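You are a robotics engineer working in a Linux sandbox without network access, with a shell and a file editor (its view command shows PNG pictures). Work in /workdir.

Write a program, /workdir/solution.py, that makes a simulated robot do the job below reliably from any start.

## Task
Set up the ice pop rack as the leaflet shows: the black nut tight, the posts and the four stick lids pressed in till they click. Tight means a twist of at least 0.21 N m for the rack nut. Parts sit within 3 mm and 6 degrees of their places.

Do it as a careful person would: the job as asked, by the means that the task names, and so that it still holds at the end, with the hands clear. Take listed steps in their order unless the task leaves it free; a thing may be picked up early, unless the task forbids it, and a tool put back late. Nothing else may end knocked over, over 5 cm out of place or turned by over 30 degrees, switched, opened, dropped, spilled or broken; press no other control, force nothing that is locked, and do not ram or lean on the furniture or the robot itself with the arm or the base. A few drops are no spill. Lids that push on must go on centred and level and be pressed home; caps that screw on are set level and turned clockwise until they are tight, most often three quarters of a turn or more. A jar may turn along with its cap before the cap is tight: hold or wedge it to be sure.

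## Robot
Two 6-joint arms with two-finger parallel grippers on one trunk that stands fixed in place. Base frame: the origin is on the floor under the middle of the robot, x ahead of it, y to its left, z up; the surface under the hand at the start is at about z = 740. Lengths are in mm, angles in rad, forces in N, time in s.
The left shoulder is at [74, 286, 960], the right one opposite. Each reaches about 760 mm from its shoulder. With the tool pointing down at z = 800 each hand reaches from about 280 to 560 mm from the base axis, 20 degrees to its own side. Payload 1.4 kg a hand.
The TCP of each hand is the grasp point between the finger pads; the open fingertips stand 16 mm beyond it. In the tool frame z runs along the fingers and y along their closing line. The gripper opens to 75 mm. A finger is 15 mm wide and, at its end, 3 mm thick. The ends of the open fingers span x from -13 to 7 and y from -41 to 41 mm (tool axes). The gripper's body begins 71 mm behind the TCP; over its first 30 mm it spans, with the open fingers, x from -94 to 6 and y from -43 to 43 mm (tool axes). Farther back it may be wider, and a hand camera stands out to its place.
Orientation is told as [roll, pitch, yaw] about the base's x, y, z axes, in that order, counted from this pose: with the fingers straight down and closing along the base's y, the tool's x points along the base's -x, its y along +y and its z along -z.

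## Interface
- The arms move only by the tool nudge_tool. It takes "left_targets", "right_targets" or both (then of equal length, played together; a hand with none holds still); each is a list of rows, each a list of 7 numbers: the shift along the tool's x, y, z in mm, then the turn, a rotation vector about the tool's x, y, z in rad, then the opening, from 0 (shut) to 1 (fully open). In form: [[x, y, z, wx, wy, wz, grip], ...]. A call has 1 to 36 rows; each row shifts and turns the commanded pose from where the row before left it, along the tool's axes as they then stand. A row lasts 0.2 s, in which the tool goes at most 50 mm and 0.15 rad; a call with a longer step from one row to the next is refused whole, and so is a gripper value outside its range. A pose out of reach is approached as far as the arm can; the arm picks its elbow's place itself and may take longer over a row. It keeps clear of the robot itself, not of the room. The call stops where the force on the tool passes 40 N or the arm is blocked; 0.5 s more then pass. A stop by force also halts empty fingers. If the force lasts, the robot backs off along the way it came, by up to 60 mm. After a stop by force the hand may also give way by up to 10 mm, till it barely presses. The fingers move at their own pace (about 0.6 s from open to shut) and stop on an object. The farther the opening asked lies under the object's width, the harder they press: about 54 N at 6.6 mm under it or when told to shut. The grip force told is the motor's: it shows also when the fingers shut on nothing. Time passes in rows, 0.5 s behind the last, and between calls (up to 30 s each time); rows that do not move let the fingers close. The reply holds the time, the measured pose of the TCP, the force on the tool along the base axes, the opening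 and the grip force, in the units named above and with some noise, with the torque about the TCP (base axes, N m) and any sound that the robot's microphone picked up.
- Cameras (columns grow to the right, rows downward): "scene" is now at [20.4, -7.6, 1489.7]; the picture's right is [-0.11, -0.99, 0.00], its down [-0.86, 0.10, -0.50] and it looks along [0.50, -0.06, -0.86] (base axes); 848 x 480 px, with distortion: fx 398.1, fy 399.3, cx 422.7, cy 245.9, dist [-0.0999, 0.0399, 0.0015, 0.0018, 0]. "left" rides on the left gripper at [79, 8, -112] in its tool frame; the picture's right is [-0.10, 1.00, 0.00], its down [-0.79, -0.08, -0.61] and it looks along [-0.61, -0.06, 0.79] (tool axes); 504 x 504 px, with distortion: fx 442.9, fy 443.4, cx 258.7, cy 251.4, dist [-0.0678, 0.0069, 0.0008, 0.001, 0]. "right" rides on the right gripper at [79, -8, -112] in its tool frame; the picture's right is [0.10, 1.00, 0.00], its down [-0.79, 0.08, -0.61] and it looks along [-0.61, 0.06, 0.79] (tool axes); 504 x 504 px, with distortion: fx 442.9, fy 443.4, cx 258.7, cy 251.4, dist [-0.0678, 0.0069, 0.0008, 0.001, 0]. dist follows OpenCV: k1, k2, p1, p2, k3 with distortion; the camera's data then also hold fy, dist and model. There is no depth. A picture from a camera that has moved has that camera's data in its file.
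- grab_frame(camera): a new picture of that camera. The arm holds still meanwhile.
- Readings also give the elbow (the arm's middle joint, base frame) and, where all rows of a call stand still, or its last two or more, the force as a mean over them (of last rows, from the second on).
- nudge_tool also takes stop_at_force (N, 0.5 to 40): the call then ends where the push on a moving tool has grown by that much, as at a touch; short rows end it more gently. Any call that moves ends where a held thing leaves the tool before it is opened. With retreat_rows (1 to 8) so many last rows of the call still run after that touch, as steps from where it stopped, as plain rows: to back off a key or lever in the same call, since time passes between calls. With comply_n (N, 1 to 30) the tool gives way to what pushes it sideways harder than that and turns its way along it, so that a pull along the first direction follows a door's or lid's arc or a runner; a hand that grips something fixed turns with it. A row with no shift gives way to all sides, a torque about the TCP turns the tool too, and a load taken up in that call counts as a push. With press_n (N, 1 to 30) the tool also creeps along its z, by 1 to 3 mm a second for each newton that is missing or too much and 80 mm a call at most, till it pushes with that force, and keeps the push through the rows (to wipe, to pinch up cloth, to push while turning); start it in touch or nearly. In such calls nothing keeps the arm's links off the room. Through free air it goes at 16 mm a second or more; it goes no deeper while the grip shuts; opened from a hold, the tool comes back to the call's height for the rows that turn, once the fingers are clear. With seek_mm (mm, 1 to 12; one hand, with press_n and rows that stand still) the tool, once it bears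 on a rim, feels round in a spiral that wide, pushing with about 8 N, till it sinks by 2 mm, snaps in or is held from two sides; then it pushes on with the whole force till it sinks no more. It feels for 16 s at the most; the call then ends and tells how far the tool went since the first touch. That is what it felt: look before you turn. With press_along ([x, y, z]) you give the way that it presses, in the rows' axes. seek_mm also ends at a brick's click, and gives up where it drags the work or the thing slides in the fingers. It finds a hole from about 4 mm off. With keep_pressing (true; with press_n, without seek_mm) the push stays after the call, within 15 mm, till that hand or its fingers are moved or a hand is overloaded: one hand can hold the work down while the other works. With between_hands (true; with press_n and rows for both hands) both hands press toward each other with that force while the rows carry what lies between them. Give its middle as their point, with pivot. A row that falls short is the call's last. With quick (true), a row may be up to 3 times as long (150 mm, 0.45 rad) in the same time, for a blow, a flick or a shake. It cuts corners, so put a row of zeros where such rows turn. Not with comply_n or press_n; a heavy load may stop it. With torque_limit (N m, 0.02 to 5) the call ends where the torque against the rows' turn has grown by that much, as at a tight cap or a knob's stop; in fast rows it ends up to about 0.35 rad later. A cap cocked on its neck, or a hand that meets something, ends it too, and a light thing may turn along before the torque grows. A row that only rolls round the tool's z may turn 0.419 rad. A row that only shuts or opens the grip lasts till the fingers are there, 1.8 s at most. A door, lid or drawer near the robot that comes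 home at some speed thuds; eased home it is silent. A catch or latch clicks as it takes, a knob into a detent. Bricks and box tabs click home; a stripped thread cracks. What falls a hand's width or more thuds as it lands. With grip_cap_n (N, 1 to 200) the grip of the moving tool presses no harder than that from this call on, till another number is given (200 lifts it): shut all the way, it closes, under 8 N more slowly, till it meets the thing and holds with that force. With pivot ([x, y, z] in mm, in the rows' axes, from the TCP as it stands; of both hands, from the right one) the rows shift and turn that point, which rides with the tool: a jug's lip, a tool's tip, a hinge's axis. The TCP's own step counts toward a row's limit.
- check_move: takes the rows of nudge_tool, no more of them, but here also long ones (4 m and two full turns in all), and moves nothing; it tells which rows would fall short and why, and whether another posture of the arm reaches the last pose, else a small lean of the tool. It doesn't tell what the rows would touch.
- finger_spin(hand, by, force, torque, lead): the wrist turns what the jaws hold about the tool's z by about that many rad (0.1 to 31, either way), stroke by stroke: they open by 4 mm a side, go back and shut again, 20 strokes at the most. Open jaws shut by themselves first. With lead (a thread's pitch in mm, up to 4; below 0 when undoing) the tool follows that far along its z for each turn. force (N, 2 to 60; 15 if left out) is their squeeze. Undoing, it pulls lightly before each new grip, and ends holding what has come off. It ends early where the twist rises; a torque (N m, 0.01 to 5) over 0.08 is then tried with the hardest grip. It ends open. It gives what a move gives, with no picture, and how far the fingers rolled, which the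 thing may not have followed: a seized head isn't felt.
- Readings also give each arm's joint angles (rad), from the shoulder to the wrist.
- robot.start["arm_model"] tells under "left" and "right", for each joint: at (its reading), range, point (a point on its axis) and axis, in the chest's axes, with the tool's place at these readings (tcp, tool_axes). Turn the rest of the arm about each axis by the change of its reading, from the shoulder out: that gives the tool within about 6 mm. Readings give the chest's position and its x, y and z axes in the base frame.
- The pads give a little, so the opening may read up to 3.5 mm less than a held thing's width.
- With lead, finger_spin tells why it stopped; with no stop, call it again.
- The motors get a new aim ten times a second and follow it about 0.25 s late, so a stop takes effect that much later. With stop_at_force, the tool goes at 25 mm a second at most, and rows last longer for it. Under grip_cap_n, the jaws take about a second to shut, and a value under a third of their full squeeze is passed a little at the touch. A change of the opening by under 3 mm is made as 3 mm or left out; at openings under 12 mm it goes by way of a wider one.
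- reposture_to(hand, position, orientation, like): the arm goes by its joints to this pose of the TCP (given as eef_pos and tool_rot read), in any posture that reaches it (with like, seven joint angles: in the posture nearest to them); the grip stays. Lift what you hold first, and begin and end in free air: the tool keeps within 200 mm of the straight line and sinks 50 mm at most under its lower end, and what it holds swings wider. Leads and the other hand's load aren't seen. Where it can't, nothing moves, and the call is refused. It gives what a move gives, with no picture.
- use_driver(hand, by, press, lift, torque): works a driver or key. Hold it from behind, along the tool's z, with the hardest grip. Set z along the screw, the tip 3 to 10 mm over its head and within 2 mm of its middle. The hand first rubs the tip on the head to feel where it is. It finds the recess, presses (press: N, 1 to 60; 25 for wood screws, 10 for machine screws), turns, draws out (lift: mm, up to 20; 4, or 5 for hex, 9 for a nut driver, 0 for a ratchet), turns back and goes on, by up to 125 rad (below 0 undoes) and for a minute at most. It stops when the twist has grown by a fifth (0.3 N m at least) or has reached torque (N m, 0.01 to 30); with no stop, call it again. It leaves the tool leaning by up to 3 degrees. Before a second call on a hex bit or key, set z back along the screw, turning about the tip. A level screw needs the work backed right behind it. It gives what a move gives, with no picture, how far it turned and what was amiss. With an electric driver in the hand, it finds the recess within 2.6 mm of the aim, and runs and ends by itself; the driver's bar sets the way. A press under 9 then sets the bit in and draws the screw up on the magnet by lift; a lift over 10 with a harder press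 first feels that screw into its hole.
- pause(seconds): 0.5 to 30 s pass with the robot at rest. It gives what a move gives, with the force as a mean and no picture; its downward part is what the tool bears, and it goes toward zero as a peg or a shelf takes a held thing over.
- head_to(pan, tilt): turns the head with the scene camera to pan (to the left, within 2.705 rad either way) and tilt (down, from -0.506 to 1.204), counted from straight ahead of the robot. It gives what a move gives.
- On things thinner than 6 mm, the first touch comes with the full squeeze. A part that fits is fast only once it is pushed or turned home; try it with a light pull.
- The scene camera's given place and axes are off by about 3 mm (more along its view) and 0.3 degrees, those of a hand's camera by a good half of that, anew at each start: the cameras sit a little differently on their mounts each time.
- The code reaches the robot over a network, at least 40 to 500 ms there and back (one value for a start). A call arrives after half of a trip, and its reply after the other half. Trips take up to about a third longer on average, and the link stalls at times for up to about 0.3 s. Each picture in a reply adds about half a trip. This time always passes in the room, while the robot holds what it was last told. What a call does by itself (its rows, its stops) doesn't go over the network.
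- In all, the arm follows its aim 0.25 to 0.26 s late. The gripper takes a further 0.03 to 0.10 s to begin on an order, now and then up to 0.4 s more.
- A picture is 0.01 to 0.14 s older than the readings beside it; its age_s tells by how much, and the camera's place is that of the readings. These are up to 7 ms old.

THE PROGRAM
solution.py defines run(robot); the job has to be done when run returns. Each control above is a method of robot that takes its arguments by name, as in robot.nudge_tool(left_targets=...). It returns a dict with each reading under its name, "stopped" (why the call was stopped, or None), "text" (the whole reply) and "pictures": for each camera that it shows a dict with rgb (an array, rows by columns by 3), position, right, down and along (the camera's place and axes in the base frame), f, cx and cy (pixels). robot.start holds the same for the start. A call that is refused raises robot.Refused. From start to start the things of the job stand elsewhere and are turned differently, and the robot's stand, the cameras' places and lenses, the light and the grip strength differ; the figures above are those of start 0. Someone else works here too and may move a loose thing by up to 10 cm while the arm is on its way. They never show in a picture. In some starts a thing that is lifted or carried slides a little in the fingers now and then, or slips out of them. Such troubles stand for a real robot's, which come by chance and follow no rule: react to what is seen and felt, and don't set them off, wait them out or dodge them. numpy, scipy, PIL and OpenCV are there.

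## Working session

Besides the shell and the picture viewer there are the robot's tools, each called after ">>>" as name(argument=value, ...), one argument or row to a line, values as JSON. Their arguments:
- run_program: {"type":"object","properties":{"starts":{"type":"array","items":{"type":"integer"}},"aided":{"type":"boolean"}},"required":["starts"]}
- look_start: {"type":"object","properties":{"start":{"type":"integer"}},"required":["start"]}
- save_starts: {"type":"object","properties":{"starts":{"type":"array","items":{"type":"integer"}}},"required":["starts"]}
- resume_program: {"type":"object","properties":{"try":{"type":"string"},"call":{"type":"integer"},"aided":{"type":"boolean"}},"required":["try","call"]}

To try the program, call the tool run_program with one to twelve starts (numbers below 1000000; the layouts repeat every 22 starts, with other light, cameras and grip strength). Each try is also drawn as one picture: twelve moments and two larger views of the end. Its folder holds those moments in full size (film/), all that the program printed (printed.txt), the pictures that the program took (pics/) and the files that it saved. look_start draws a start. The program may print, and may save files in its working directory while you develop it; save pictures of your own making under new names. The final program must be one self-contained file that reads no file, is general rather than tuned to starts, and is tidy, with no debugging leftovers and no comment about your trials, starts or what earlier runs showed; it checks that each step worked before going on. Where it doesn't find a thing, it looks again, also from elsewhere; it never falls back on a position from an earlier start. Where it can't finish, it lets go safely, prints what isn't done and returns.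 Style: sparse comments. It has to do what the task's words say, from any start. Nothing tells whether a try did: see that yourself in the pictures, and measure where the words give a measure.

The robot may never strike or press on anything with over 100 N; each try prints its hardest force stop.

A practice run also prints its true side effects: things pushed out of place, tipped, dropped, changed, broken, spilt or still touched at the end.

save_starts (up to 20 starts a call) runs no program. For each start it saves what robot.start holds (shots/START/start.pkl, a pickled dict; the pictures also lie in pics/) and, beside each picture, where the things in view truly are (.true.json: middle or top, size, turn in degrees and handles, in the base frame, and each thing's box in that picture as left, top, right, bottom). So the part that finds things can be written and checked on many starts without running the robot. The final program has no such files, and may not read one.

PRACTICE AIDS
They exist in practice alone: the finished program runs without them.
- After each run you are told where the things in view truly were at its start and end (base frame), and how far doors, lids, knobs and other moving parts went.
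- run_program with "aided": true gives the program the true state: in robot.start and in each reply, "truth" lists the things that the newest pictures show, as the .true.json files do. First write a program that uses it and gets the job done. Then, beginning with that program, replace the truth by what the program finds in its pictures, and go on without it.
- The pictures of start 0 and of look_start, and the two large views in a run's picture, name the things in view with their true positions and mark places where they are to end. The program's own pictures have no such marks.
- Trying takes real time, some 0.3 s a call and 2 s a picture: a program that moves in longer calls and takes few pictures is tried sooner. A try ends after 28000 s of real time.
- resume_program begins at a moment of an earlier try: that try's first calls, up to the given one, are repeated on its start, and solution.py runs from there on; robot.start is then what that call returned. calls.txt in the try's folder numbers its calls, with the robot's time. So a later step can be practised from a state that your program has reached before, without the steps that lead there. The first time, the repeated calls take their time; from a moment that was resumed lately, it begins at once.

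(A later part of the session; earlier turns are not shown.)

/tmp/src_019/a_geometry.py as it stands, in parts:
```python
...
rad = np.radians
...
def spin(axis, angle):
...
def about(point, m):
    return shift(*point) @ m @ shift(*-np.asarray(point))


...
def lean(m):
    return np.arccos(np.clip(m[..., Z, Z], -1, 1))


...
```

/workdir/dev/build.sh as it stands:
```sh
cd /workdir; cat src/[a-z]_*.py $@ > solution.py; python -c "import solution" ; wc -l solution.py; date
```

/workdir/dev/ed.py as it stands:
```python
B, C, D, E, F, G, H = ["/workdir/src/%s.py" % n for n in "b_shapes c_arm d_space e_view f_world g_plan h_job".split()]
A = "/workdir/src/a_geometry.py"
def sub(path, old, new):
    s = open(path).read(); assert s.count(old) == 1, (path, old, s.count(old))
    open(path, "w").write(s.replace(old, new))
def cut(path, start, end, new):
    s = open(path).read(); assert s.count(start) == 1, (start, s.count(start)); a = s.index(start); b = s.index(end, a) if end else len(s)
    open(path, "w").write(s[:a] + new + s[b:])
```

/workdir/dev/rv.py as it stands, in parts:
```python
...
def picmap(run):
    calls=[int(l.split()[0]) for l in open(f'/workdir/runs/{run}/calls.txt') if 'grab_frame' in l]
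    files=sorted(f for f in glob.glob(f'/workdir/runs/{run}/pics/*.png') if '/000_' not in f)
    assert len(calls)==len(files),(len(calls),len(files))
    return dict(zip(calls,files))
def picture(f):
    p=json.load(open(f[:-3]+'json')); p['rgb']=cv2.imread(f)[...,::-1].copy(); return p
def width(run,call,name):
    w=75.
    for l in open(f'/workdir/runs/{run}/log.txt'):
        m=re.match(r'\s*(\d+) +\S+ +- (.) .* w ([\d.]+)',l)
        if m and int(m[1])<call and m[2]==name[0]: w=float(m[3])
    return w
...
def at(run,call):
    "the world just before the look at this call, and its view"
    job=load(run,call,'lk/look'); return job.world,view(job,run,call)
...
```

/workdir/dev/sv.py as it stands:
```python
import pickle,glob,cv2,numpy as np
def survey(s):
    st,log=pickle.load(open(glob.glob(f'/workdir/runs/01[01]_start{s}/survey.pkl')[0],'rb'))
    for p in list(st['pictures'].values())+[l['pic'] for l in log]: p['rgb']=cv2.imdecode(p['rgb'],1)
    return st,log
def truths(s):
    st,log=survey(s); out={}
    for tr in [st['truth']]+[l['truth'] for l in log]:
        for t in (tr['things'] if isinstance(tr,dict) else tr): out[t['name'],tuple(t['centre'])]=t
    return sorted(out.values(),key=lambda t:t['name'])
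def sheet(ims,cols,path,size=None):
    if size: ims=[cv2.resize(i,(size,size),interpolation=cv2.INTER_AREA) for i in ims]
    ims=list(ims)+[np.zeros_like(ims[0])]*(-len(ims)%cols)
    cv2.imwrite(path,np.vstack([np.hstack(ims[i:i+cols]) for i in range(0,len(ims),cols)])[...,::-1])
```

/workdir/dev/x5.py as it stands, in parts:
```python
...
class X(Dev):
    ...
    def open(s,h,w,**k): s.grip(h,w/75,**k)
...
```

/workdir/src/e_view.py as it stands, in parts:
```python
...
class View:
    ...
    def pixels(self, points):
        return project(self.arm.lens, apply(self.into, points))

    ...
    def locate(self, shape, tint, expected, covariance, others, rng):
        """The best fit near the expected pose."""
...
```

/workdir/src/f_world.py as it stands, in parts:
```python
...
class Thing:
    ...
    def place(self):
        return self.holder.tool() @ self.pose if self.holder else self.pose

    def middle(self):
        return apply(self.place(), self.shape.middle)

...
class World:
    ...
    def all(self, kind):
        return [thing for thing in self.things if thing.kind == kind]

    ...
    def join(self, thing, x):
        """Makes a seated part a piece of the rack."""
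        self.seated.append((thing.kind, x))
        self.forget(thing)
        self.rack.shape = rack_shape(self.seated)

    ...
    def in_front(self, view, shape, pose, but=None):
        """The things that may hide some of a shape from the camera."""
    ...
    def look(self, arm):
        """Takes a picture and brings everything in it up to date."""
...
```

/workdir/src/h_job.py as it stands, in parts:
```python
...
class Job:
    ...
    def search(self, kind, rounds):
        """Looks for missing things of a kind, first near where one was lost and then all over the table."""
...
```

```bash
cd /workdir; cat src/g_plan.py src/d_space.py; cat dev/t5.py; ls -d runs/*/lk | wc -l; ls -d runs/*/lk
```

```text
# ---------------------------------------------------------------- planning

APPROACH, HOVER = 60.0, 10.0

# Where the jaws may close on a part: turn of the closing line, width, height on the part's axis,
# how far the fingertips reach past that, and a cost.
ALONG, ACROSS = 0.0, np.pi / 2
GRIPS = {
    "post": [(ALONG, 17.6, 48, 8, 0), (ALONG, 17.6, 60, 8, 0), (ALONG, 17.6, 70, 8, 0.4)]
    + [(ALONG, 17.6, height, 4, 1) for height in (25, 60)],
    "nut": [(ALONG, 29, 15, 8, 0), (ALONG, 29, 16, 4, 1)],
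    "round mold": [(ALONG, 40, 83, 8, 0), (ALONG, 40, 84, 4, 1.5), (ALONG, 30.3, 50, 6, 1), (ALONG, 27, 20, 6, 1.5)],
    "flat mold": [(ALONG, 47.4, 83, 8, 0), (ACROSS, 30, 83, 8, 0), (ALONG, 47.4, 84, 4, 1.5), (ACROSS, 30, 84, 4, 1.5),
                  (ALONG, 37.6, 50, 5, 1), (ACROSS, 20.5, 50, 8, 1), (ALONG, 35.3, 20, 4, 1.5), (ACROSS, 17.8, 20, 8, 1.5)],
    "round lid": [(ALONG, 14, height, 5, 0) for height in (24, 32, 41)]
    + [(ALONG, 6.2, -22, 8, 1), (ALONG, 6.2, -36, 4, 2)],
    "flat lid": [(ACROSS, 8, height, 5, 0) for height in (24, 32, 41)] + [(ALONG, 17.8, height, 5, 0.7) for height in (24, 32, 41)]
    + [(ALONG, 10, -22, 8, 1), (ALONG, 10, -36, 4, 2), (ACROSS, 3, -24, 8, 2)],
}
# Crooked ways of coming at a part, which the closing jaws then turn into line.
SKEWS = about(PAD, twist(np.transpose(lattice([0], [0], [0], [0, -0.42, 0.42], [0], [0, -0.42, 0.42]))))

Grasps = namedtuple("Grasps", "poses widths costs")


class Berth(namedtuple("Berth", "host local gates stall cost")):
    """A pose in which a part may be let go: on a host thing, or on the table."""

    @property
    def pose(self):
        return self.host.pose @ self.local if self.host else self.local

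    @property
    def hover(self):
        return self.gates[0] + HOVER + 6

    def holds(self, thing):
        """Whether the part is in this berth, if only loosely."""
        x, y, z = apply(inv(self.pose), thing.middle()) - thing.shape.middle
        return np.hypot(x, y) < 9 and z < self.gates[0] - 2 and lean(inv(self.pose) @ thing.place()) < rad(20)


def seat_berth(rack, kind, x, cost=0.0):
    seat = SEATS[kind]
    return Berth(rack, shift(x, 0, seat.z + seat.drop), seat.gates, seat.stall, cost)


FINISHED = rack_shape([(kind, x) for kind, seat in SEATS.items() for x in seat.xs])


def symmetries(kind):
    count = 24 if is_round(kind) else 2
    return spin(Z, np.arange(count) * 2 * np.pi / count)


def pinch(turn, height, pitch, past):
    """The tool's pose in a part's frame when the fingertips reach so far past a point on the part's axis."""
    return spin(Z, turn) @ shift(z=height) @ spin(Y, pitch) @ DOWN @ shift(z=past - FINGER[0, 0])


def plate_grasps():
    """Through its holes, at its end, or across its width."""
    lengthwise, crosswise = (-ACROSS, ACROSS), (0, np.pi)
    for x, width, turns, past, cost in ((80, 23, lengthwise, 5, 0), (135.3, 41.5, lengthwise, 5, 1.5),
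                                        (40, 56, crosswise, 5, 2), (120, 56, crosswise, 5, 3), (80, 23, lengthwise, 0, 4)):
        for turn in turns:
            for pitch in 0.145 * np.arange(-6, 7):
                costs = np.r_[cost + abs(abs(pitch) - 0.4), np.full(len(SKEWS) - 1, np.inf)]
                yield shift(x=x) @ pinch(turn, 2.5, pitch, past or 1.5 - 8 * abs(np.sin(pitch))), width, costs


def part_grasps(kind):
    shape = SHAPES[kind]
    for turn, width, height, past, cost in GRIPS[kind]:
        others = np.array([not b.z0 < height < b.z1 for b in shape.blocks if not b.hole])
        jaws = [carry(shift(z=-np.arange(0.0, 50, 12)), hand_balls(width + play)).reshape(-1, 4) for play in (14, 26)]
        for pitch in rad(np.arange(-150, 151, 10)):
            pose = pinch(turn, height, pitch, past)
            closed = shape.clearance(carry(pose, hand_balls(width)))[others]
            if closed.min() > 0.8 and shape.clearance(carry(pose, jaws[0])).min() > 2:
                crooked = np.where(shape.clearance(carry(pose @ SKEWS[1:], jaws[1])).min(-1) > 2, 14, np.inf)
                end_on = "mold" in kind and abs(unit(apply(pose, CAMERA) - shape.middle)[Z]) > np.cos(rad(18))
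                yield pose, width, cost + 0.5 * min(pitch**2, 3) + 1.5 * end_on + np.r_[0, crooked]


@cache
def grasps(kind):
    """The ways to hold a part, each in all its symmetric forms and with a cost for each skew."""
    poses, widths, costs = map(np.array, zip(*(plate_grasps() if kind == "plate" else part_grasps(kind))))
    return Grasps(symmetries(kind) @ poses[:, None], widths, costs)


def leverage(kind, grasp):
    """The cost of pressing a part home with the soft wrist standing off its axis."""
    return (kind in CLICKING) * (norm(apply(grasp, WRIST - [0, 0, WRIST_DROP])[..., :2], axis=-1) / 70) ** 2


def rate(arm, space, tools, width, lift, play=7.0, reserve=1):
    """What it costs to come to these tool poses with the jaws play mm wider than width, and to lift from them.

    With reserve, some room is kept for a part that will not lie in the hand quite as planned.
    """
    costs = np.full(len(tools), np.inf)
    lifts = shift(z=lift + np.zeros(len(tools)))
    q = arm.rough_joints(np.array([tools, tools @ shift(z=-APPROACH), lifts @ tools]))
    room = slack(q).min(0)
    hands = (np.vstack([hand_balls(width + play) - [0, 0, back, 0] for back in (0, 12, 32)]),
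             hand_balls(OPEN) + [0, 0, 0, 3], hand_balls(width))
    usable = np.nonzero(room > 0.035 * (1 + reserve))[0]
    for k in np.array_split(usable, len(usable) // 400 + 1) if len(usable) else ():
        balls = np.concatenate([arm.balls(joints[k], hand) for joints, hand in zip(q, hands)], 1)
        for margin, cost in ((1.5 * reserve - 1, 2.5), (3, 0.6), (6, 0.0)):
            free = space.gap(balls, margin) > min(margin, 3)
            k, balls = k[free], balls[free]
            costs[k] = cost + 5 * np.maximum(0.3 - room[k], 0)
    return costs


def free_spots(world, space, radius):
    x, y = lattice(np.arange(max(world.rack.middle()[X] - 130, 250), world.rack.middle()[X] + 220, 45),
                   world.rack.middle()[Y] + np.arange(-600, 601, 45))
    points = np.c_[x, y, np.full(len(x), TABLE)]
    disc = np.vstack([np.c_[ring(r), np.full((RING, 2), (21, 20))] for r in np.arange(radius - 20, 0, -35)] + [[0, 0, 21, 20]])
    return points[space.gap(carry(shift(*points.T), disc), 5) > 0]


class Plan:
    """The cheapest way to take a part to a berth, regrasping it on the way if need be."""

    def __init__(self, world, thing, taboo, finished=False):
        self.world, self.thing, self.taboo = world, thing, taboo
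        self.space, self.grasps = world.space([thing], FINISHED if finished else None), grasps(thing.kind)
        start, lift = thing.grounded()[None], np.array([self.lift()])
        self.picks = np.array([self.table(start, lift, 0.65, skew)[0] for skew in range(len(SKEWS))])
        self.cost = np.inf

    def solve(self, goal, spare=(), aside=False):
        """With aside, the part is only to be put out of the way, where it can be fetched later."""
        self.berths = [goal]
        if np.isinf(self.picks.min()):
            return self
        tables = self.berth_tables([goal]) + leverage(self.thing.kind, self.grasps.poses[:, 0])
        if aside:
            self.space = self.world.space([self.thing], FINISHED)
        for more, enough in ((lambda: list(spare), 6), (self.stands, 12), (self.beds, 0)):
            berths = more()
            self.berths += berths
            tables = np.concatenate([tables, self.berth_tables(berths)])
            costs = np.array([berth.cost for berth in self.berths])
            self.to_go = np.r_[0, np.full(len(costs) - 1, np.inf)]
            for _ in range(4):
                holding = (tables + self.to_go[:, None, None]).min(0)
                self.to_go[1:] = ((tables + holding).min((1, 2)) + costs)[1:]
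            if aside:
                on_rack = [berth.host is goal.host for berth in self.berths]
                self.to_go = np.where(on_rack, np.inf, np.minimum(self.to_go, costs + 20) / 2)
            total = self.picks + (tables + self.to_go[:, None, None]).min(0)[..., None]
            self.cost = total.min()
            if self.cost < enough:
                break
        k, a, c, s = np.unravel_index(total.argmin(), total.shape)
        self.arm, self.grasp, self.width = self.world.arms[a], self.grasps.poses[c, s], self.grasps.widths[c]
        self.skew = int(k)
        return self

    def tool(self):
        return self.thing.grounded() @ self.grasp @ SKEWS[self.skew]

    def lift(self):
        """How far the part has to rise to come free."""
        if "lid" in self.thing.kind and lean(self.thing.pose) < 0.5:
            return 57 + HOVER
        return 76 + HOVER if self.thing.middle()[Z] > TABLE + 56 and "mold" in self.thing.kind else 25.0

    def table(self, poses, lifts, slant, skew=0):
        """Costs by pose, arm, grasp and symmetric form; slant limits how far the closing line dips."""
        forms, own = self.grasps.poses @ SKEWS[skew], self.grasps.costs[:, skew] / 2
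        dips = np.einsum("nk,cskj->ncsj", np.float32(poses[:, Z, :3]), np.float32(forms[..., :3, Y:3]))
        fair = (np.abs(dips[..., 0]) < slant) & (dips[..., 1] < 0.2) & np.isfinite(own)[:, None]
        costs = np.full((len(poses), 2, *fair.shape[1:]), np.inf, np.float32)
        for a, arm in enumerate(self.world.arms):
            near = norm(poses[:, :3, 3] - shoulder(arm.side), axis=1) < 850
            for width in set(self.grasps.widths):
                n, c, s = np.nonzero(fair & near[:, None, None] & (self.grasps.widths == width)[:, None])
                if len(n):
                    costs[n, a, c, s] = (self.rate(arm, poses[n] @ forms[c, s], width + 12 * (skew > 0), lifts[n])
                                         + own[c] + 2 * np.abs(dips[n, c, s, 0]))
        return costs

    def rate(self, arm, tools, width, lift, reserve=1):
        costs = rate(arm, self.space, tools, width, lift, reserve=reserve)
        for failed_arm, failed in self.taboo:
            distance, angle = apart(failed, tools)
            costs += (failed_arm is arm) * 2.5 * np.exp(-(distance / 30) ** 2 - (angle / 0.3) ** 2)
        return costs

    def berth_tables(self, berths):
        poses = np.array([berth.pose for berth in berths]).reshape(-1, 4, 4)
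        return self.table(poses, np.array([berth.hover + 4 for berth in berths]), 0.1).min(-1)

    def table_berths(self, wanted, turns, radius, cost):
        kind, spots, berths = self.thing.kind, free_spots(self.world, self.space, radius), []
        for rest in filter(wanted, rests(kind)):
            rest = shift(*apply(rest, self.thing.shape.middle) * [-1, -1, 0]) @ rest
            for spot in spots[::len(spots) // 30 + 1]:
                risk = self.world.brink(spot) + lean(rest) * is_round(kind)
                berths += [Berth(None, shift(*spot) @ spin(Z, turn) @ rest, (5,), 7, cost + risk)
                           for turn in headings(kind, rest, turns)]
        return berths

    def stands(self):
        """Berths that leave the part upright."""
        kind, world = self.thing.kind, self.world
        if kind in ("nut", "round mold", "flat mold"):
            return self.table_berths(lambda rest: rest[Z, Z] > 0.99, 8, 45, 3)
        berths = [Berth(host, local, (depth,), 4, 3.5 + world.brink((host.pose @ local)[:3, 3]))
                  for host, local, depth in world.holders(kind)]
        return [berth for berth in berths if not world.in_the_way(self.thing.shape, berth.pose, self.thing)]

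    def beds(self):
        """Berths that leave the part lying."""
        kind = self.thing.kind
        if kind == "plate":
            return []
        steady = min((rest for rest in rests(kind) if abs(rest[Z, Z]) < 0.9), key=lambda rest: -lean(rest) - abs(rest[Z, X]))
        return self.table_berths(lambda rest: np.allclose(rest, steady), 12, 62, 4.5)

    def berth_for(self):
        """The best berth for the part as the arm really holds it, turned to suit; and whether it is the goal."""
        thing, forms = self.thing, symmetries(self.thing.kind)
        usable = np.nonzero(np.isfinite(self.to_go))[0]
        tools = np.array([self.berths[k].pose for k in usable])[:, None] @ forms @ inv(thing.pose)
        lifts = np.repeat([self.berths[k].hover for k in usable], len(forms))
        costs = self.rate(self.arm, tools.reshape(-1, 4, 4), self.width, lifts, 0).reshape(len(usable), -1)
        costs += np.where(np.abs(tools[..., Z, Y]) < 0.3, 0.2 * norm(self.arm.rough_joints(tools) - self.arm.q, axis=-1), np.inf)
        costs += np.where(usable, self.to_go[usable], leverage(thing.kind, inv(thing.pose)))[:, None]
        if np.isinf(costs.min()):
            raise Setback(f"there is no place for the {thing.kind} as it is held")
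        k, s = np.unravel_index(costs.argmin(), costs.shape)
        berth = self.berths[usable[k]]
        return berth._replace(local=berth.local @ forms[s]), usable[k] == 0
# ---------------------------------------------------------------- free space

CELL = 2.5
CORNER = np.array([-120.0, -880.0])
GRID = (440, 704)
CELLS = np.stack(np.meshgrid(*[np.arange(n) * CELL + c for n, c in zip(GRID, CORNER)], indexing="ij"), -1)
GROWTH = [cv2.getStructuringElement(shape, (3, 3)) for shape in (cv2.MORPH_RECT, cv2.MORPH_CROSS)]


def cell_of(points):
    index = ((points[..., :2] - CORNER) / CELL + 0.5).astype(np.int32)
    return np.clip(index[..., 0], 0, GRID[0] - 1), np.clip(index[..., 1], 0, GRID[1] - 1)


def robot_heights():
    x, y = CELLS[..., X], CELLS[..., Y]
    heights = np.full(GRID, TABLE, np.float32)
    heights[(x < 164) & (np.abs(y) < 460)] = 858
    heights[np.hypot(x - 60, np.abs(y) - 300) < 55] = 1010
    heights[np.hypot(x + 30, y) < 70] = 1600
    return heights


def blind_heights():
    """What to keep clear of before anything has been seen."""
    return np.maximum(robot_heights(), np.float32(np.where(CELLS[..., X] > 600, 1030, 880 * (CELLS[..., X] > 170))))


def stamp(heights, shape, pose):
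    """Raises the height map to the top of a shape."""
    pieces = apply(pose, shape.slices.reshape(-1, 3)).reshape(shape.slices.shape)
    layer = np.zeros(GRID, np.float32)
    for piece in pieces[np.argsort(pieces[..., Z].max(1))]:
        hull = cv2.convexHull(np.int32((piece[:, 1::-1] - CORNER[::-1]) / CELL * 16))
        cv2.fillConvexPoly(layer, hull, float(piece[:, Z].max()), shift=4)
    return np.maximum(heights, layer)


class Space:
    """A height map of the obstacles, grown sideways in steps of one cell."""

    def __init__(self, heights):
        levels = [np.int16(np.round(heights * 10))]
        for k in range(26):
            levels.append(cv2.dilate(levels[-1], GROWTH[k % 2]))
        self.levels = np.array(levels)

    def gap(self, balls, margin):
        """The least height of the balls over whatever lies within margin of them."""
        level = np.minimum((balls[..., 3] + margin) / CELL + 0.3, len(self.levels) - 1).astype(np.int32)
        return (balls[..., Z] - balls[..., 3] - self.levels[(level, *cell_of(balls))] / 10).min(-1)

    def floor(self, points):
        """The height of the table, or of the board on it, under points."""
        return np.minimum(self.levels[0][cell_of(points)] / 10, TABLE + BOARD)

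    def in_sight(self, points, eyes):
        rise = np.array([12.0, 25, 40, 60, 80, 105, 130])[:, None]
        rays = (eyes - points)[..., None, :]
        steps = points[..., None, :] + rays * rise / np.maximum(rays[..., Z:], 150)
        return (steps[..., Z] * 10 > self.levels[0][cell_of(steps)]).all(-1)

    def route(self, arm, goal, hand, rng):
        """Postures that lead the arm to goal, clear of the obstacles; None if there are none."""
        ends = np.array([arm.q, goal])
        nodes = list(ends)
        for q in ends:
            tool = arm.frames(q)[6]
            inward = unit((shoulder(arm.side) - tool[:3, 3]) * [1, 1, 0])
            high = np.array([q[0], 0.1, 1.45, 0.9, np.pi / 2, q[5]])
            nodes += [q + share * (high - q) for share in (0.25, 0.5, 1)]
            nodes += [arm.rough_joints(shift(*inward * pull + [0, 0, up]) @ tool)
                      for up, pull in ((35, 0), (80, 0), (80, 50), (140, 30))]
        for margin, extra in ((14, 0), (14, 14), (7, 14)):
            nodes += [ends[rng.integers(2)] + rng.normal(0, 0.3, 6) for _ in range(extra)]
            usable = nodes[:2] + [q for q in nodes[2:] if slack(q) > 0.05 and self.gap(arm.balls(q, hand), margin) > margin]
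            route = self.cheapest(arm, usable, hand, margin)
            if route:
                return route
        return None

    def cheapest(self, arm, nodes, hand, margin):
        ends = arm.balls(np.array(nodes[:2]), hand)
        tight = np.minimum(self.gap(ends[:, :, None], 0), 0) - 0.5

        def free(a, b):
            balls = arm.balls(between(a, b, 0.025), hand)
            moved_by = norm(balls[:, None, :, :3] - ends[..., :3], axis=-1)
            needed = np.minimum((0.25 * moved_by - 2).min(1), margin)
            least = (0.25 * moved_by - 2 + tight).min(1)
            return (self.gap(balls[:, :, None], np.maximum(needed, 0)[..., None]) > np.minimum(least, margin)).all()

        def cost(a, b):
            return norm((nodes[a] - nodes[b]) * [1.5, 1.2, 1, 0.8, 0.8, 0.6]) + 0.15

        queue, settled = [(0.0, 0.0, (0,))], set()
        while queue:
            _, spent, path = heapq.heappop(queue)
            at = path[-1]
            if at in settled or (len(path) > 1 and not free(nodes[path[-2]], nodes[at])):
                continue
            if at == 1:
                return [nodes[k] for k in path[1:]]
            settled.add(at)
            for k in set(range(len(nodes))) - settled:
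                total = spent + cost(at, k)
                heapq.heappush(queue, (total + (cost(k, 1) if k != 1 else 0), total, path + (k,)))
        return None


"replay look + confirm at a call"
from rv import *
ims=[]
for a in sys.argv[1:]:
    run,call,kind=a.split(':'); run='017_start'+run if '_' not in run else run; call=int(call); kind=kind.replace('_',' ')
    w,v=at(run,call); arm=v.arm
    t=min(w.all(kind),key=lambda t:norm(t.middle()-apply(arm.tool(),np.array([0,0,70.])))); old=t.place(); oldc=v.into@old
    arm.picture=lambda: picture(picmap(run)[call])
    v2=w.look(arm); v2.rgb=v.rgb; s=v2.used.get(t,0); w.confirm(v2,t); kept=t in w.things
    t2=min(w.all(kind),key=lambda t:norm(t.middle()-apply(old,t.shape.middle))) if w.all(kind) else t
    print(a,'cam z %.2f'%v2.camera[2,2],'%.2f'%s,'kept' if kept else 'LOST',apply(old,t.shape.middle),'l%.0f'%np.degrees(lean(old)),'->',t2.middle(),'l%.0f'%np.degrees(lean(t2.pose)),'%.2f'%v2.used.get(t2,0))
    uv=v2.pixels(t2.middle()).astype(int); x,y=np.clip(uv,[95,70],[405,430])
    box=(x-95,y-70,x+95,y+70); ims.append(crop(v2,[(t.shape,t2.place()),(t.shape,v2.camera@oldc)],box,2))
    m=np.uint8(np.dstack([v2.tints[t.tint]*255]*3))[box[1]:box[3],box[0]:box[2]]; ims.append(cv2.resize(m,None,fx=2,fy=2))
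sheet(ims,4,'/tmp/m.png')
23
runs/017_start12/lk
runs/017_start13/lk
runs/017_start14/lk
runs/017_start15/lk
runs/017_start16/lk
runs/017_start17/lk
runs/017_start18/lk
runs/017_start19/lk
runs/019_start22/lk
runs/019_start23/lk
runs/019_start24/lk
runs/019_start25/lk
runs/019_start26/lk
runs/019_start27/lk
runs/019_start33/lk
runs/019_start34/lk
runs/019_start39/lk
runs/020_start28/lk
runs/020_start30/lk
runs/020_start32/lk
runs/020_start35/lk
runs/020_start37/lk
runs/020_start41/lk
```

```bash
cd /workdir/runs; for r in 017* 019* 020*; do echo "== $r"; grep -a -E "J.pick nut|J.screw|identified nut|DROP nut|J.put nut|slipped" $r/log.txt | sed -E 's/  +/ /g' | cut -c1-110 | head -14; done
```

```text
== 017_start12
128 244.5 J.pick nut[ 276. -155.8 751.5] l0 right w29 pitch10 skew0 cost0.0
137 260.1 J.put nut[ 276.3 -154.8 775.6] l0 right w29 pitch10 skew0 cost0.0
160 293.4 J.screw nut[ 422.7 -148.6 851. ] l0
== 017_start13
150 252.2 J.pick nut[254.5 335.5 750.8] l0 right w29 pitch50 skew0 cost0.4
158 281.4 identified nut[227.8 429.1 754.7] l0 [ 0. 0. 100.]
158 281.4 J.pick nut[227.8 429.1 754.7] l0 left w29 pitch30 skew0 cost0.3
164 295.8 identified nut[228.3 428.9 753.2] l0 [ -0. -0. 100.]
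164 295.8 J.pick nut[228.3 428.9 753.2] l0 left w29 pitch30 skew0 cost0.4
191 351.7 identified nut[228.5 428.5 753.3] l0 [ 0. -0. 100.]
195 371.5 J.pick nut[228.6 428.6 751.1] l0 left w29 pitch30 skew0 cost0.2
202 387.8 identified nut[228.2 430.2 751.7] l0 [ -0. 0. 100.]
202 387.8 J.pick nut[228.2 430.2 751.7] l0 left w29 pitch30 skew0 cost0.4
212 403.9 J.put nut[229.5 430.1 776.4] l0 left w29 pitch30 skew0 cost0.4
239 438.0 J.screw nut[ 374.3 -150.7 851.1] l0
== 017_start14
116 205.8 J.pick nut[453.5 90.7 754.6] l91 left w29 pitch80 skew0 cost1.9
124 219.6 J.put nut[453.6 91.4 774.8] l90 left w29 pitch80 skew0 cost1.9
146 252.7 J.screw nut[353.1 -99.9 851. ] l0
== 017_start15
168 312.7 J.pick nut[728.1 387.2 750. ] l0 left w29 pitch50 skew0 cost0.5
177 327.8 J.put nut[730.2 386. 770.1] l5 left w29 pitch50 skew0 cost0.5
215 382.9 J.screw nut[468.5 2.4 851.1] l0
== 017_start16
118 220.9 J.pick nut[493.7 481. 749.8] l0 left w29 pitch10 skew0 cost0.0
126 234.7 J.put nut[493.2 482.4 773.8] l0 left w29 pitch10 skew0 cost0.0
160 281.4 J.screw nut[418.2 48.7 851. ] l0
== 017_start17
116 210.2 J.pick nut[216. 180.7 750.2] l0 left w29 pitch0 skew0 cost0.0
124 220.3 J.put nut[216.5 181.1 773.9] l1 left w29 pitch0 skew0 cost0.0
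138 238.9 J.screw nut[361.4 48.1 851. ] l0
== 017_start18
111 213.5 J.pick nut[260.7 196. 750.8] l0 right w29 pitch20 skew0 cost0.1
121 237.1 J.put nut[260.8 196.1 776.8] l1 right w29 pitch20 skew0 cost0.1
133 258.7 J.screw nut[420.6 -99.9 850.9] l0
== 017_start19
148 260.9 J.pick nut[318.9 389.1 749.8] l0 left w29 pitch20 skew0 cost0.1
159 279.2 J.put nut[319.8 389.9 775.1] l1 left w29 pitch20 skew0 cost0.1
243 388.8 J.put nut[413.8 -48.1 950.1] l1 left w29 pitch20 skew0 cost0.1
255 406.6 J.screw nut[419. -49.5 851.1] l0
== 019_start22
110 247.9 J.pick nut[297.4 -70.6 750.6] l0 right w29 pitch10 skew0 cost0.0
118 263.4 J.put nut[298.1 -72. 773.8] l1 right w29 pitch10 skew0 cost0.0
129 284.9 J.screw nut[ 417.5 -102. 851.1] l0
== 019_start23
127 227.8 J.pick nut[312.6 418.4 751.1] l0 left w29 pitch20 skew0 cost0.1
136 242.7 J.put nut[312.4 418.9 775.4] l0 left w29 pitch20 skew0 cost0.1
170 289.4 J.screw nut[426.3 -44.5 851.1] l0
== 019_start24
133 284.2 J.pick nut[423.9 399.2 748.5] l0 left w29 pitch20 skew0 cost0.1
144 305.1 J.put nut[422.8 399.3 772.7] l1 left w29 pitch20 skew0 cost0.1
156 328.8 J.screw nut[419.9 -48. 851.1] l0
== 019_start25
127 260.7 J.pick nut[220.3 272.7 750.5] l0 left w29 pitch20 skew0 cost0.1
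135 274.2 J.put nut[221.3 272.6 776.3] l0 left w29 pitch20 skew0 cost0.1
147 295.3 J.screw nut[359.2 -50.3 851.1] l0
== 019_start26
118 236.4 !! SETBACK the post has slipped
160 341.9 identified nut[347.6 156.3 749.2] l0 [ -0. -0. 100.]
186 431.6 identified nut[347.4 156.7 750.8] l0 [ 0. 0. 100.]
216 533.6 identified nut[347.7 156.7 750.7] l0 [ 0. 0. 100.]
326 741.4 J.pick nut[348.8 156.4 751.1] l0 left w29 pitch20 skew0 cost0.1
335 755.0 J.put nut[349.9 156.5 775.2] l0 left w29 pitch20 skew0 cost0.1
354 781.0 J.screw nut[468.3 52.8 851.1] l0
== 019_start27
135 261.1 J.pick nut[421.5 163.4 750.6] l0 left w29 pitch30 skew0 cost0.1
144 278.1 J.put nut[420.8 165.3 773.3] l1 left w29 pitch30 skew0 cost0.1
156 297.3 J.screw nut[491.4 -46.3 851.2] l0
== 019_start33
115 212.2 J.pick nut[280.2 424.1 750.6] l0 left w29 pitch20 skew0 cost0.1
124 228.8 J.put nut[283. 424.4 774.9] l5 left w29 pitch20 skew0 cost0.1
146 263.2 J.screw nut[361.4 -52.3 851.1] l0
== 019_start34
131 239.8 J.pick nut[ 274.9 -154.6 750.8] l0 right w29 pitch10 skew0 cost0.0
139 251.3 J.put nut[ 276.6 -154.1 774.1] l0 right w29 pitch10 skew0 cost0.0
150 268.1 J.screw nut[ 421.6 -146.7 851.1] l0
== 019_start39
171 467.5 identified nut[217. 180. 750.9] l0 [ -0. -0. 100.]
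219 609.2 identified nut[218.4 180. 752.8] l0 [ -0. -0. 100.]
267 742.5 identified nut[219.2 180.2 751. ] l0 [ -0. 0. 100.]
== 020_start28
181 402.8 J.pick nut[407.7 431.5 750.4] l0 left w29 pitch10 skew0 cost0.0
190 419.8 J.put nut[405.2 432.8 772.5] l0 left w29 pitch10 skew0 cost0.0
191 423.4 ## FORCED DROP nut row 6 of 20 [462.1 323.3 829. ] 
197 434.8 identified nut[421.8 419.4 751. ] l0 [ -0. 0. 100.]
197 434.8 J.pick nut[421.8 419.4 751. ] l0 left w29 pitch20 skew0 cost0.1
206 450.5 J.put nut[422.3 419.4 773.3] l0 left w29 pitch20 skew0 cost0.1
254 529.2 J.screw nut[418. 1.5 851.1] l0
511 1117.2 J.screw nut[418. 1. 844.1] l0
805 1724.0 identified nut[417.4 2.1 841.6] l0 [ 0. -0. 100.]
805 1724.0 identified nut[417.4 2. 842.5] l0 [ 0. 0. 100.]
805 1724.0 identified nut[417.4 2. 842.9] l0 [ 0. 0. 100.]
805 1724.0 identified nut[417.5 2. 843.1] l0 [ 0. 0. 100.]
805 1724.0 identified nut[417.4 1.9 843.1] l0 [ 0. 0. 100.]
805 1724.0 identified nut[417.5 1.9 843.4] l0 [ 0. -0. 100.]
== 020_start30
230 448.4 J.pick nut[462.9 235. 758.6] l0 left w29 pitch40 skew0 cost0.2
239 463.6 J.put nut[463.2 235.4 783. ] l0 left w29 pitch40 skew0 cost0.2
240 467.5 ## FORCED DROP nut row 11 of 13 [468.5 -44.3 872.4] heard: snap
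247 485.4 identified nut[260.3 157.3 755. ] l112 [ 93. 0.8 -36.8]
247 485.4 J.pick nut[260.3 157.3 755. ] l112 left w29 pitch90 skew0 cost3.6
263 522.9 identified nut[499.3 338. 763. ] l94 [-10.7 99.1 -7.8]
300 598.2 identified nut[484.5 1.9 844.1] l0 [ -0. 0. 100.]
300 598.2 J.pick nut[484.3 2. 844.2] l0 right w29 pitch20 skew0 cost0.1
309 632.5 J.put nut[485.3 1. 866. ] l0 right w29 pitch20 skew0 cost0.1
321 648.2 J.screw nut[466.8 -43.9 851. ] l0
== 020_start32
170 462.9 identified nut[222.7 203.1 752.8] l0 [ -0. 0. 100.]
196 549.0 identified nut[224.2 203.1 752. ] l0 [ -0. -0. 100.]
222 631.9 identified nut[223. 204.4 751.6] l0 [ -0. -0. 100.]
== 020_start35
136 269.2 J.pick nut[255.3 336.8 749.3] l0 left w29 pitch30 skew0 cost0.4
145 287.2 J.put nut[255.2 334.9 775. ] l2 left w29 pitch30 skew0 cost0.4
146 292.0 ## FORCED DROP nut row 13 of 17 [ 395.4 -122.1 871.3] heard: snapheard: thud
153 310.6 identified nut[472.7 -85.5 755.9] l88 [52. 85.4 2.8]
153 310.6 J.pick nut[472.7 -85.5 755.9] l88 left w29 pitch60 skew6 cost8.6
163 334.1 J.put nut[470.6 -92.9 776.8] l88 left w29 pitch60 skew6 cost8.6
185 367.9 J.screw nut[ 375.5 -150.4 851.1] l0
== 020_start37
190 407.2 identified nut[728. 386.1 749.1] l0 [ 0. -0. 100.]
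290 728.9 identified nut[729.3 385.7 749. ] l0 [ -0. 0. 100.]
583 1310.0 J.pick nut[729.1 385.5 749.5] l0 left w29 pitch50 skew0 cost0.4
592 1328.8 J.put nut[726.6 386.5 772.8] l1 left w29 pitch50 skew0 cost0.4
593 1331.7 ## FORCED DROP nut row 3 of 17 [693.5 349.3 866.3] heard: snap
599 1341.7 identified nut[694.1 352.4 746. ] l0 [ -0. -0. 100.]
599 1341.7 J.pick nut[694.1 352.4 746. ] l0 left w29 pitch40 skew0 cost0.2
608 1358.0 J.put nut[692.3 355. 774.4] l1 left w29 pitch40 skew0 cost0.2
620 1380.2 J.screw nut[467.3 0.5 851.3] l0
== 020_start41
244 564.1 J.pick nut[319.3 388.5 750.9] l0 left w29 pitch20 skew0 cost0.1
254 581.0 J.put nut[319.6 386.9 775.5] l1 left w29 pitch20 skew0 cost0.1
255 584.1 ## FORCED DROP nut row 3 of 17 [437.9 258.3 832.2] 
```

```bash
cd /workdir/dev; cat > n1.py <<'EOF'
"nut: which way up, in all close looks"
from rv import *
ims=[]; rows=[]
runs=sorted(os.path.basename(r[:-3]) for r in glob.glob('/workdir/runs/*/lk'))
cases=[]
for run in runs:
    last=None; n=0
    for l in open(f'/workdir/runs/{run}/log.txt',errors='ignore'):
        if 'J.pick nut' in l or 'J.put nut' in l: last='pick'; n=0
        elif 'J.screw' in l: last='screw'; n=0
        elif re.search(r'J\.(install|scan|pick|survey)',l): last=None
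        if last and ' look ' in l:
            call=int(l.split()[0]); n+=1
            if n<=(1 if last=='screw' else 2): cases.append((run,call,last))
pickle.dump(cases,open('/tmp/nutcases.pkl','wb'))
out=[]
for run,call,what in cases:
    try: w,v=at(run,call)
    except FileNotFoundError: continue
    arm=v.arm
    if not w.all('nut'): continue
    t=w.all('nut')[0]
    arm.picture=lambda: picture(picmap(run)[call])
    try: v2=w.look(arm)
    except Setback: continue
    v2.rgb=v.rgb
    pose=t.place(); rev=pose@about(t.shape.middle,spin(X,np.pi))
    others=w.in_front(v2,t.shape,pose,t)
    cov=np.diag(np.r_[3,3,3,rad([2,2,2])]**2)
    f=[v2.locate(t.shape,'black',p,cov,others,w.rng) for p in (pose,rev)]
    print(run,call,what,'held' if t.holder else '    ','l%3.0f'%np.degrees(lean(pose)),' '.join('%.2f/%.2f/%.2f'%(x.score,x.rank,x.share) for x in f),'d %+.2f'%(f[0].rank-f[1].rank),flush=True)
    uv=v2.pixels(t.middle()).astype(int); x,y=np.clip(uv,[62,62],[440,440])
    im=np.uint8(np.clip((v2.rgb[y-62:y+62,x-62:x+62]/255.)**0.6*1.5,0,1)*255).copy()
    cv2.putText(im,f'{run[1:3]}.{run[9:]} {call}',(1,10),0,.4,(255,255,0),1); ims.append(im)
    out.append(dict(run=run,call=call,what=what,held=bool(t.holder),pose=pose,others=others,view=v2))
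    arm.picture=None; arm.robot=None
sheet(ims,12,'/tmp/m.png')
pickle.dump(out,open('/tmp/nutviews.pkl','wb'))
EOF
sh build.sh >/dev/null 2>&1; cd /workdir; sh dev/build.sh; cd dev; cat h.py | head -40; time python n1.py
```

```text
2339 solution.py
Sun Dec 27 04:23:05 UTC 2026
"offline harness"
import sys,time; sys.path.insert(0,'/workdir/dev')
import glob
exec('\n'.join(open(f).read() for f in sorted(glob.glob('/workdir/src/[a-z]_*.py'))))
from sv import *
np.set_printoptions(suppress=True,linewidth=170,precision=2)
class Fake:
    def __init__(s,st): s.start=st
def draw(view,im,shape,pose,others=(),col=(255,0,0),k=1):
    o,_=view.outline(shape,pose,others,500)
    for p in view.pixels(apply(pose,o.points)): cv2.circle(im,tuple(np.int32(((p+.5)*k-.5)*8)),5,col,-1,cv2.LINE_AA,3)
NAMES={'mold plate':'plate','round pop mold':'round mold','flat pop mold':'flat mold','rack post':'post','rack nut':'nut','round stick lid':'round lid','flat stick lid':'flat lid','rack base':'base'}
017_start12 130 pick      l  0 0.83/0.80/1.00 0.60/0.51/1.00 d +0.29
017_start12 137 pick held l  0 0.87/0.82/0.61 0.58/0.48/0.72 d +0.34
017_start12 139 pick held l  0 0.90/0.86/0.61 0.62/0.51/0.73 d +0.35
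017_start12 147 pick held l  1 0.91/0.87/0.61 0.63/0.53/0.73 d +0.34
017_start12 162 screw      l  0 0.85/0.81/1.00 0.64/0.49/1.00 d +0.32
017_start13 153 pick      l  0 0.32/0.36/1.00 0.11/0.19/1.00 d +0.17
017_start13 160 pick      l  0 0.74/0.74/1.00 0.55/0.49/1.00 d +0.25
017_start13 166 pick      l  0 0.72/0.73/1.00 0.55/0.48/1.00 d +0.25
017_start13 198 pick      l  0 0.71/0.72/1.00 0.54/0.48/1.00 d +0.24
017_start13 204 pick      l  0 0.74/0.74/1.00 0.56/0.49/1.00 d +0.25
017_start13 212 pick held l  1 0.75/0.77/0.63 0.46/0.37/0.68 d +0.40
017_start13 214 pick held l  0 0.93/0.80/0.63 0.52/0.37/0.70 d +0.43
017_start13 221 pick held l  1 0.93/0.82/0.63 0.51/0.38/0.71 d +0.44
017_start13 242 screw      l  0 0.81/0.76/1.00 0.64/0.46/1.00 d +0.30
017_start14 118 pick      l 91 0.82/0.79/1.00 0.49/0.55/1.00 d +0.24
017_start14 124 pick held l 90 0.88/0.82/0.68 0.61/0.67/0.65 d +0.15
017_start14 126 pick held l  0 0.85/0.76/0.68 0.70/0.69/0.64 d +0.07
017_start14 135 pick held l  1 0.87/0.75/0.36 0.55/0.62/0.47 d +0.13
017_start14 149 screw      l  0 0.82/0.75/1.00 0.65/0.46/1.00 d +0.29
017_start15 170 pick      l  0 0.93/0.92/1.00 0.61/0.60/1.00 d +0.31
017_start15 177 pick held l  1 0.95/0.94/0.67 0.64/0.50/0.75 d +0.44
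017_start15 179 pick held l  0 0.94/0.90/0.67 0.49/0.39/0.79 d +0.52
017_start15 190 pick held l  0 0.93/0.89/0.67 0.63/0.53/0.81 d +0.36
017_start15 217 screw      l  0 0.91/0.89/1.00 0.71/0.62/1.00 d +0.27
017_start16 120 pick      l  0 0.87/0.86/1.00 0.62/0.53/1.00 d +0.34
017_start16 126 pick held l  0 0.84/0.77/0.60 0.57/0.44/0.72 d +0.32
017_start16 128 pick held l  1 0.94/0.92/0.60 0.61/0.51/0.73 d +0.40
017_start16 134 pick held l  0 0.93/0.91/0.60 0.59/0.50/0.73 d +0.41
017_start16 162 screw      l  1 0.91/0.88/1.00 0.68/0.57/1.00 d +0.31
017_start17 118 pick      l  0 0.84/0.83/1.00 0.62/0.48/1.00 d +0.34
017_start17 124 pick held l  1 0.88/0.85/0.63 0.54/0.42/0.75 d +0.43
017_start17 126 pick held l  0 0.88/0.86/0.63 0.54/0.44/0.75 d +0.42
017_start17 140 screw      l  0 0.83/0.74/1.00 0.64/0.45/1.00 d +0.29
017_start18 114 pick      l  0 0.84/0.84/1.00 0.66/0.58/1.00 d +0.26
017_start18 121 pick held l  0 0.92/0.86/0.62 0.58/0.48/0.71 d +0.38
017_start18 123 pick held l  0 0.92/0.85/0.61 0.57/0.44/0.70 d +0.41
017_start18 135 screw      l  0 0.85/0.82/1.00 0.65/0.50/1.00 d +0.32
017_start19 151 pick      l  0 0.91/0.90/1.00 0.72/0.62/1.00 d +0.28
017_start19 159 pick held l  1 0.92/0.89/0.62 0.62/0.50/0.72 d +0.39
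017_start19 161 pick held l  0 0.92/0.90/0.62 0.62/0.50/0.72 d +0.40
017_start19 170 pick held l  0 0.92/0.89/0.61 0.62/0.49/0.72 d +0.40
017_start19 245 pick held l  0 0.95/0.92/0.60 0.63/0.52/0.72 d +0.40
017_start19 258 screw      l  0 0.87/0.82/1.00 0.66/0.55/1.00 d +0.27
019_start22 112 pick      l  0 0.78/0.77/1.00 0.65/0.48/1.00 d +0.28
019_start22 118 pick held l  1 0.87/0.80/0.63 0.49/0.35/0.76 d +0.45
019_start22 120 pick held l  0 0.73/0.66/0.63 0.52/0.34/0.77 d +0.32
019_start22 131 screw      l  0 0.85/0.79/1.00 0.64/0.52/1.00 d +0.27
019_start23 129 pick      l  0 0.83/0.83/1.00 0.64/0.57/1.00 d +0.26
019_start23 136 pick held l  0 0.92/0.88/0.62 0.57/0.47/0.72 d +0.41
019_start23 138 pick held l  0 0.94/0.91/0.60 0.57/0.50/0.72 d +0.42
019_start23 149 pick held l  0 0.93/0.91/0.61 0.57/0.50/0.72 d +0.41
019_start23 173 screw      l  0 0.86/0.78/1.00 0.65/0.51/1.00 d +0.27
019_start24 136 pick      l  0 0.80/0.79/1.00 0.61/0.53/1.00 d +0.26
019_start24 144 pick held l  1 0.90/0.88/0.63 0.56/0.46/0.72 d +0.42
019_start24 146 pick held l  0 0.87/0.78/0.62 0.55/0.41/0.72 d +0.38
019_start24 159 screw      l  0 0.83/0.81/1.00 0.62/0.48/1.00 d +0.34
019_start25 129 pick      l  0 0.87/0.87/1.00 0.74/0.55/1.00 d +0.32
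019_start25 135 pick held l  0 0.82/0.74/0.64 0.65/0.43/0.77 d +0.31
019_start25 137 pick held l  0 0.79/0.78/0.65 0.60/0.41/0.78 d +0.37
019_start25 150 screw      l  0 0.83/0.79/1.00 0.64/0.48/1.00 d +0.32
019_start26 328 pick      l  0 0.73/0.74/1.00 0.55/0.50/1.00 d +0.24
019_start26 335 pick held l  0 0.90/0.85/0.62 0.57/0.44/0.71 d +0.40
019_start26 337 pick held l  0 0.93/0.86/0.61 0.58/0.44/0.70 d +0.42
019_start26 342 pick held l  0 0.92/0.85/0.61 0.56/0.44/0.71 d +0.41
019_start26 356 screw      l  0 0.89/0.85/1.00 0.68/0.58/1.00 d +0.28
019_start27 138 pick      l  0 0.86/0.84/1.00 0.65/0.57/1.00 d +0.27
019_start27 144 pick held l  1 0.80/0.76/0.67 0.50/0.43/0.74 d +0.33
019_start27 146 pick held l  0 0.92/0.82/0.67 0.57/0.44/0.75 d +0.38
019_start27 159 screw      l  0 0.89/0.89/1.00 0.67/0.60/1.00 d +0.29
019_start33 117 pick      l  0 0.89/0.89/1.00 0.76/0.56/1.00 d +0.33
019_start33 124 pick held l  5 0.76/0.76/0.68 0.63/0.45/0.80 d +0.32
019_start33 126 pick held l  1 0.76/0.74/0.65 0.57/0.43/0.78 d +0.32
019_start33 133 pick held l  2 0.78/0.77/0.65 0.57/0.42/0.78 d +0.34
019_start33 149 screw      l  1 0.81/0.77/1.00 0.64/0.47/1.00 d +0.30
019_start34 133 pick      l  0 0.90/0.85/1.00 0.65/0.51/1.00 d +0.34
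019_start34 139 pick held l  0 0.89/0.82/0.61 0.60/0.48/0.73 d +0.34
019_start34 141 pick held l  0 0.89/0.86/0.61 0.60/0.50/0.73 d +0.36
019_start34 152 screw      l  0 0.82/0.78/1.00 0.62/0.46/1.00 d +0.32
020_start28 183 pick      l  0 0.00/0.00/0.00 0.00/0.00/0.00 d +0.00
020_start28 199 pick      l  0 0.06/0.05/1.00 0.02/0.02/1.00 d +0.03
020_start28 256 screw      l  0 0.00/0.00/0.00 0.00/0.00/0.00 d +0.00
020_start28 513 screw      l  0 0.89/0.87/0.63 0.86/0.76/0.66 d +0.11
020_start28 834 screw      l  0 0.00/0.00/0.00 0.00/0.00/0.00 d +0.00
020_start28 1206 screw      l  1 0.85/0.85/1.00 0.82/0.77/1.00 d +0.08
020_start28 1576 screw      l  0 0.00/0.00/0.00 0.00/0.00/0.00 d +0.00
020_start28 1950 screw      l  0 0.00/0.00/0.00 0.00/0.00/0.00 d +0.00
020_start28 2345 screw      l  0 0.78/0.73/0.81 0.82/0.71/0.82 d +0.02
020_start30 233 pick      l  0 0.00/0.00/0.00 0.00/0.00/0.00 d +0.00
020_start30 239 pick held l 40 0.00/0.00/0.00 0.00/0.00/0.00 d +0.00
020_start30 250 pick      l112 0.00/0.00/0.00 0.00/0.00/0.00 d +0.00
020_start30 302 pick      l  0 0.87/0.81/1.00 0.73/0.51/1.00 d +0.30
020_start30 309 pick held l 19 0.00/0.00/0.00 0.00/0.00/0.00 d +0.00
020_start30 311 pick held l 19 0.00/0.00/0.00 0.00/0.00/0.00 d +0.00
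020_start30 323 screw      l  0 0.10/0.10/0.29 0.06/0.06/0.30 d +0.04
020_start35 139 pick      l  0 0.91/0.89/1.00 0.70/0.62/1.00 d +0.27
020_start35 145 pick held l  2 0.91/0.85/0.64 0.54/0.43/0.72 d +0.41
020_start35 156 pick      l 89 0.83/0.79/1.00 0.64/0.68/1.00 d +0.10
020_start35 163 pick held l 88 0.86/0.83/0.69 0.49/0.55/0.70 d +0.28
020_start35 165 pick held l  1 0.95/0.90/0.68 0.55/0.62/0.68 d +0.29
020_start35 172 pick held l  1 0.91/0.87/0.68 0.61/0.67/0.68 d +0.20
020_start35 188 screw      l  0 0.79/0.74/1.00 0.63/0.47/1.00 d +0.27
020_start37 586 pick      l  0 0.85/0.81/1.00 0.65/0.49/1.00 d +0.32
020_start37 601 pick      l  0 0.00/0.00/0.00 0.00/0.00/0.00 d +0.00
020_start37 622 screw      l  0 0.00/0.00/0.00 0.00/0.00/0.00 d +0.00
020_start41 246 pick      l  0 0.92/0.90/1.00 0.72/0.63/1.00 d +0.28
020_start41 254 pick held l  1 0.94/0.90/0.62 0.65/0.53/0.72 d +0.37
real	1m15.415s
user	1m28.887s
sys	0m3.766s
```

```bash
cd /workdir/dev; python - <<'EOF'
from ed import *
sub('/workdir/dev/rv.py','''    calls=[int(l.split()[0]) for l in open(f'/workdir/runs/{run}/calls.txt') if 'grab_frame' in l]
''','''    calls=[int(l.split()[0]) for l in open(f'/workdir/runs/{run}/calls.txt') if 'grab_frame' in l]
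    if run>='020': calls=sorted(int(f[5:9]) for f in os.listdir(f'/workdir/runs/{run}/lk'))
''')
EOF
ls ../runs/020_start28/lk | wc -l;  ls ../runs/020_start28/pics/*.png | wc -l; time python n1.py | grep ^020
```

```text
88
91
020_start28 183 pick      l  0 0.00/0.00/0.00 0.00/0.00/0.00 d +0.00
020_start28 199 pick      l  0 0.06/0.05/1.00 0.02/0.02/1.00 d +0.03
020_start28 256 screw      l  0 0.00/0.00/0.00 0.00/0.00/0.00 d +0.00
020_start28 513 screw      l  0 0.89/0.87/0.63 0.86/0.76/0.66 d +0.11
020_start28 834 screw      l  0 0.00/0.00/0.00 0.00/0.00/0.00 d +0.00
020_start28 1206 screw      l  1 0.85/0.85/1.00 0.82/0.77/1.00 d +0.08
020_start28 1576 screw      l  0 0.00/0.00/0.00 0.00/0.00/0.00 d +0.00
020_start28 1950 screw      l  0 0.00/0.00/0.00 0.00/0.00/0.00 d +0.00
020_start28 2345 screw      l  0 0.78/0.73/0.81 0.82/0.71/0.82 d +0.02
020_start30 233 pick      l  0 0.00/0.00/0.00 0.00/0.00/0.00 d +0.00
020_start30 239 pick held l 40 0.00/0.00/0.00 0.00/0.00/0.00 d +0.00
020_start30 250 pick      l112 0.00/0.00/0.00 0.00/0.00/0.00 d +0.00
020_start30 302 pick      l  0 0.87/0.81/1.00 0.73/0.51/1.00 d +0.30
020_start30 309 pick held l 19 0.00/0.00/0.00 0.00/0.00/0.00 d +0.00
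020_start30 311 pick held l 19 0.00/0.00/0.00 0.00/0.00/0.00 d +0.00
020_start30 323 screw      l  0 0.10/0.10/0.29 0.06/0.06/0.30 d +0.04
020_start35 139 pick      l  0 0.91/0.89/1.00 0.70/0.62/1.00 d +0.27
020_start35 145 pick held l  2 0.91/0.85/0.64 0.54/0.43/0.72 d +0.41
020_start35 156 pick      l 89 0.83/0.79/1.00 0.64/0.68/1.00 d +0.10
020_start35 163 pick held l 88 0.86/0.83/0.69 0.49/0.55/0.70 d +0.28
020_start35 165 pick held l  1 0.95/0.90/0.68 0.55/0.62/0.68 d +0.29
020_start35 172 pick held l  1 0.91/0.87/0.68 0.61/0.67/0.68 d +0.20
020_start35 188 screw      l  0 0.79/0.74/1.00 0.63/0.47/1.00 d +0.27
020_start37 586 pick      l  0 0.85/0.81/1.00 0.65/0.49/1.00 d +0.32
020_start37 601 pick      l  0 0.00/0.00/0.00 0.00/0.00/0.00 d +0.00
020_start37 622 screw      l  0 0.00/0.00/0.00 0.00/0.00/0.00 d +0.00
020_start41 246 pick      l  0 0.92/0.90/1.00 0.72/0.63/1.00 d +0.28
020_start41 254 pick held l  1 0.94/0.90/0.62 0.65/0.53/0.72 d +0.37
real	1m11.036s
user	1m27.025s
sys	0m2.178s
```

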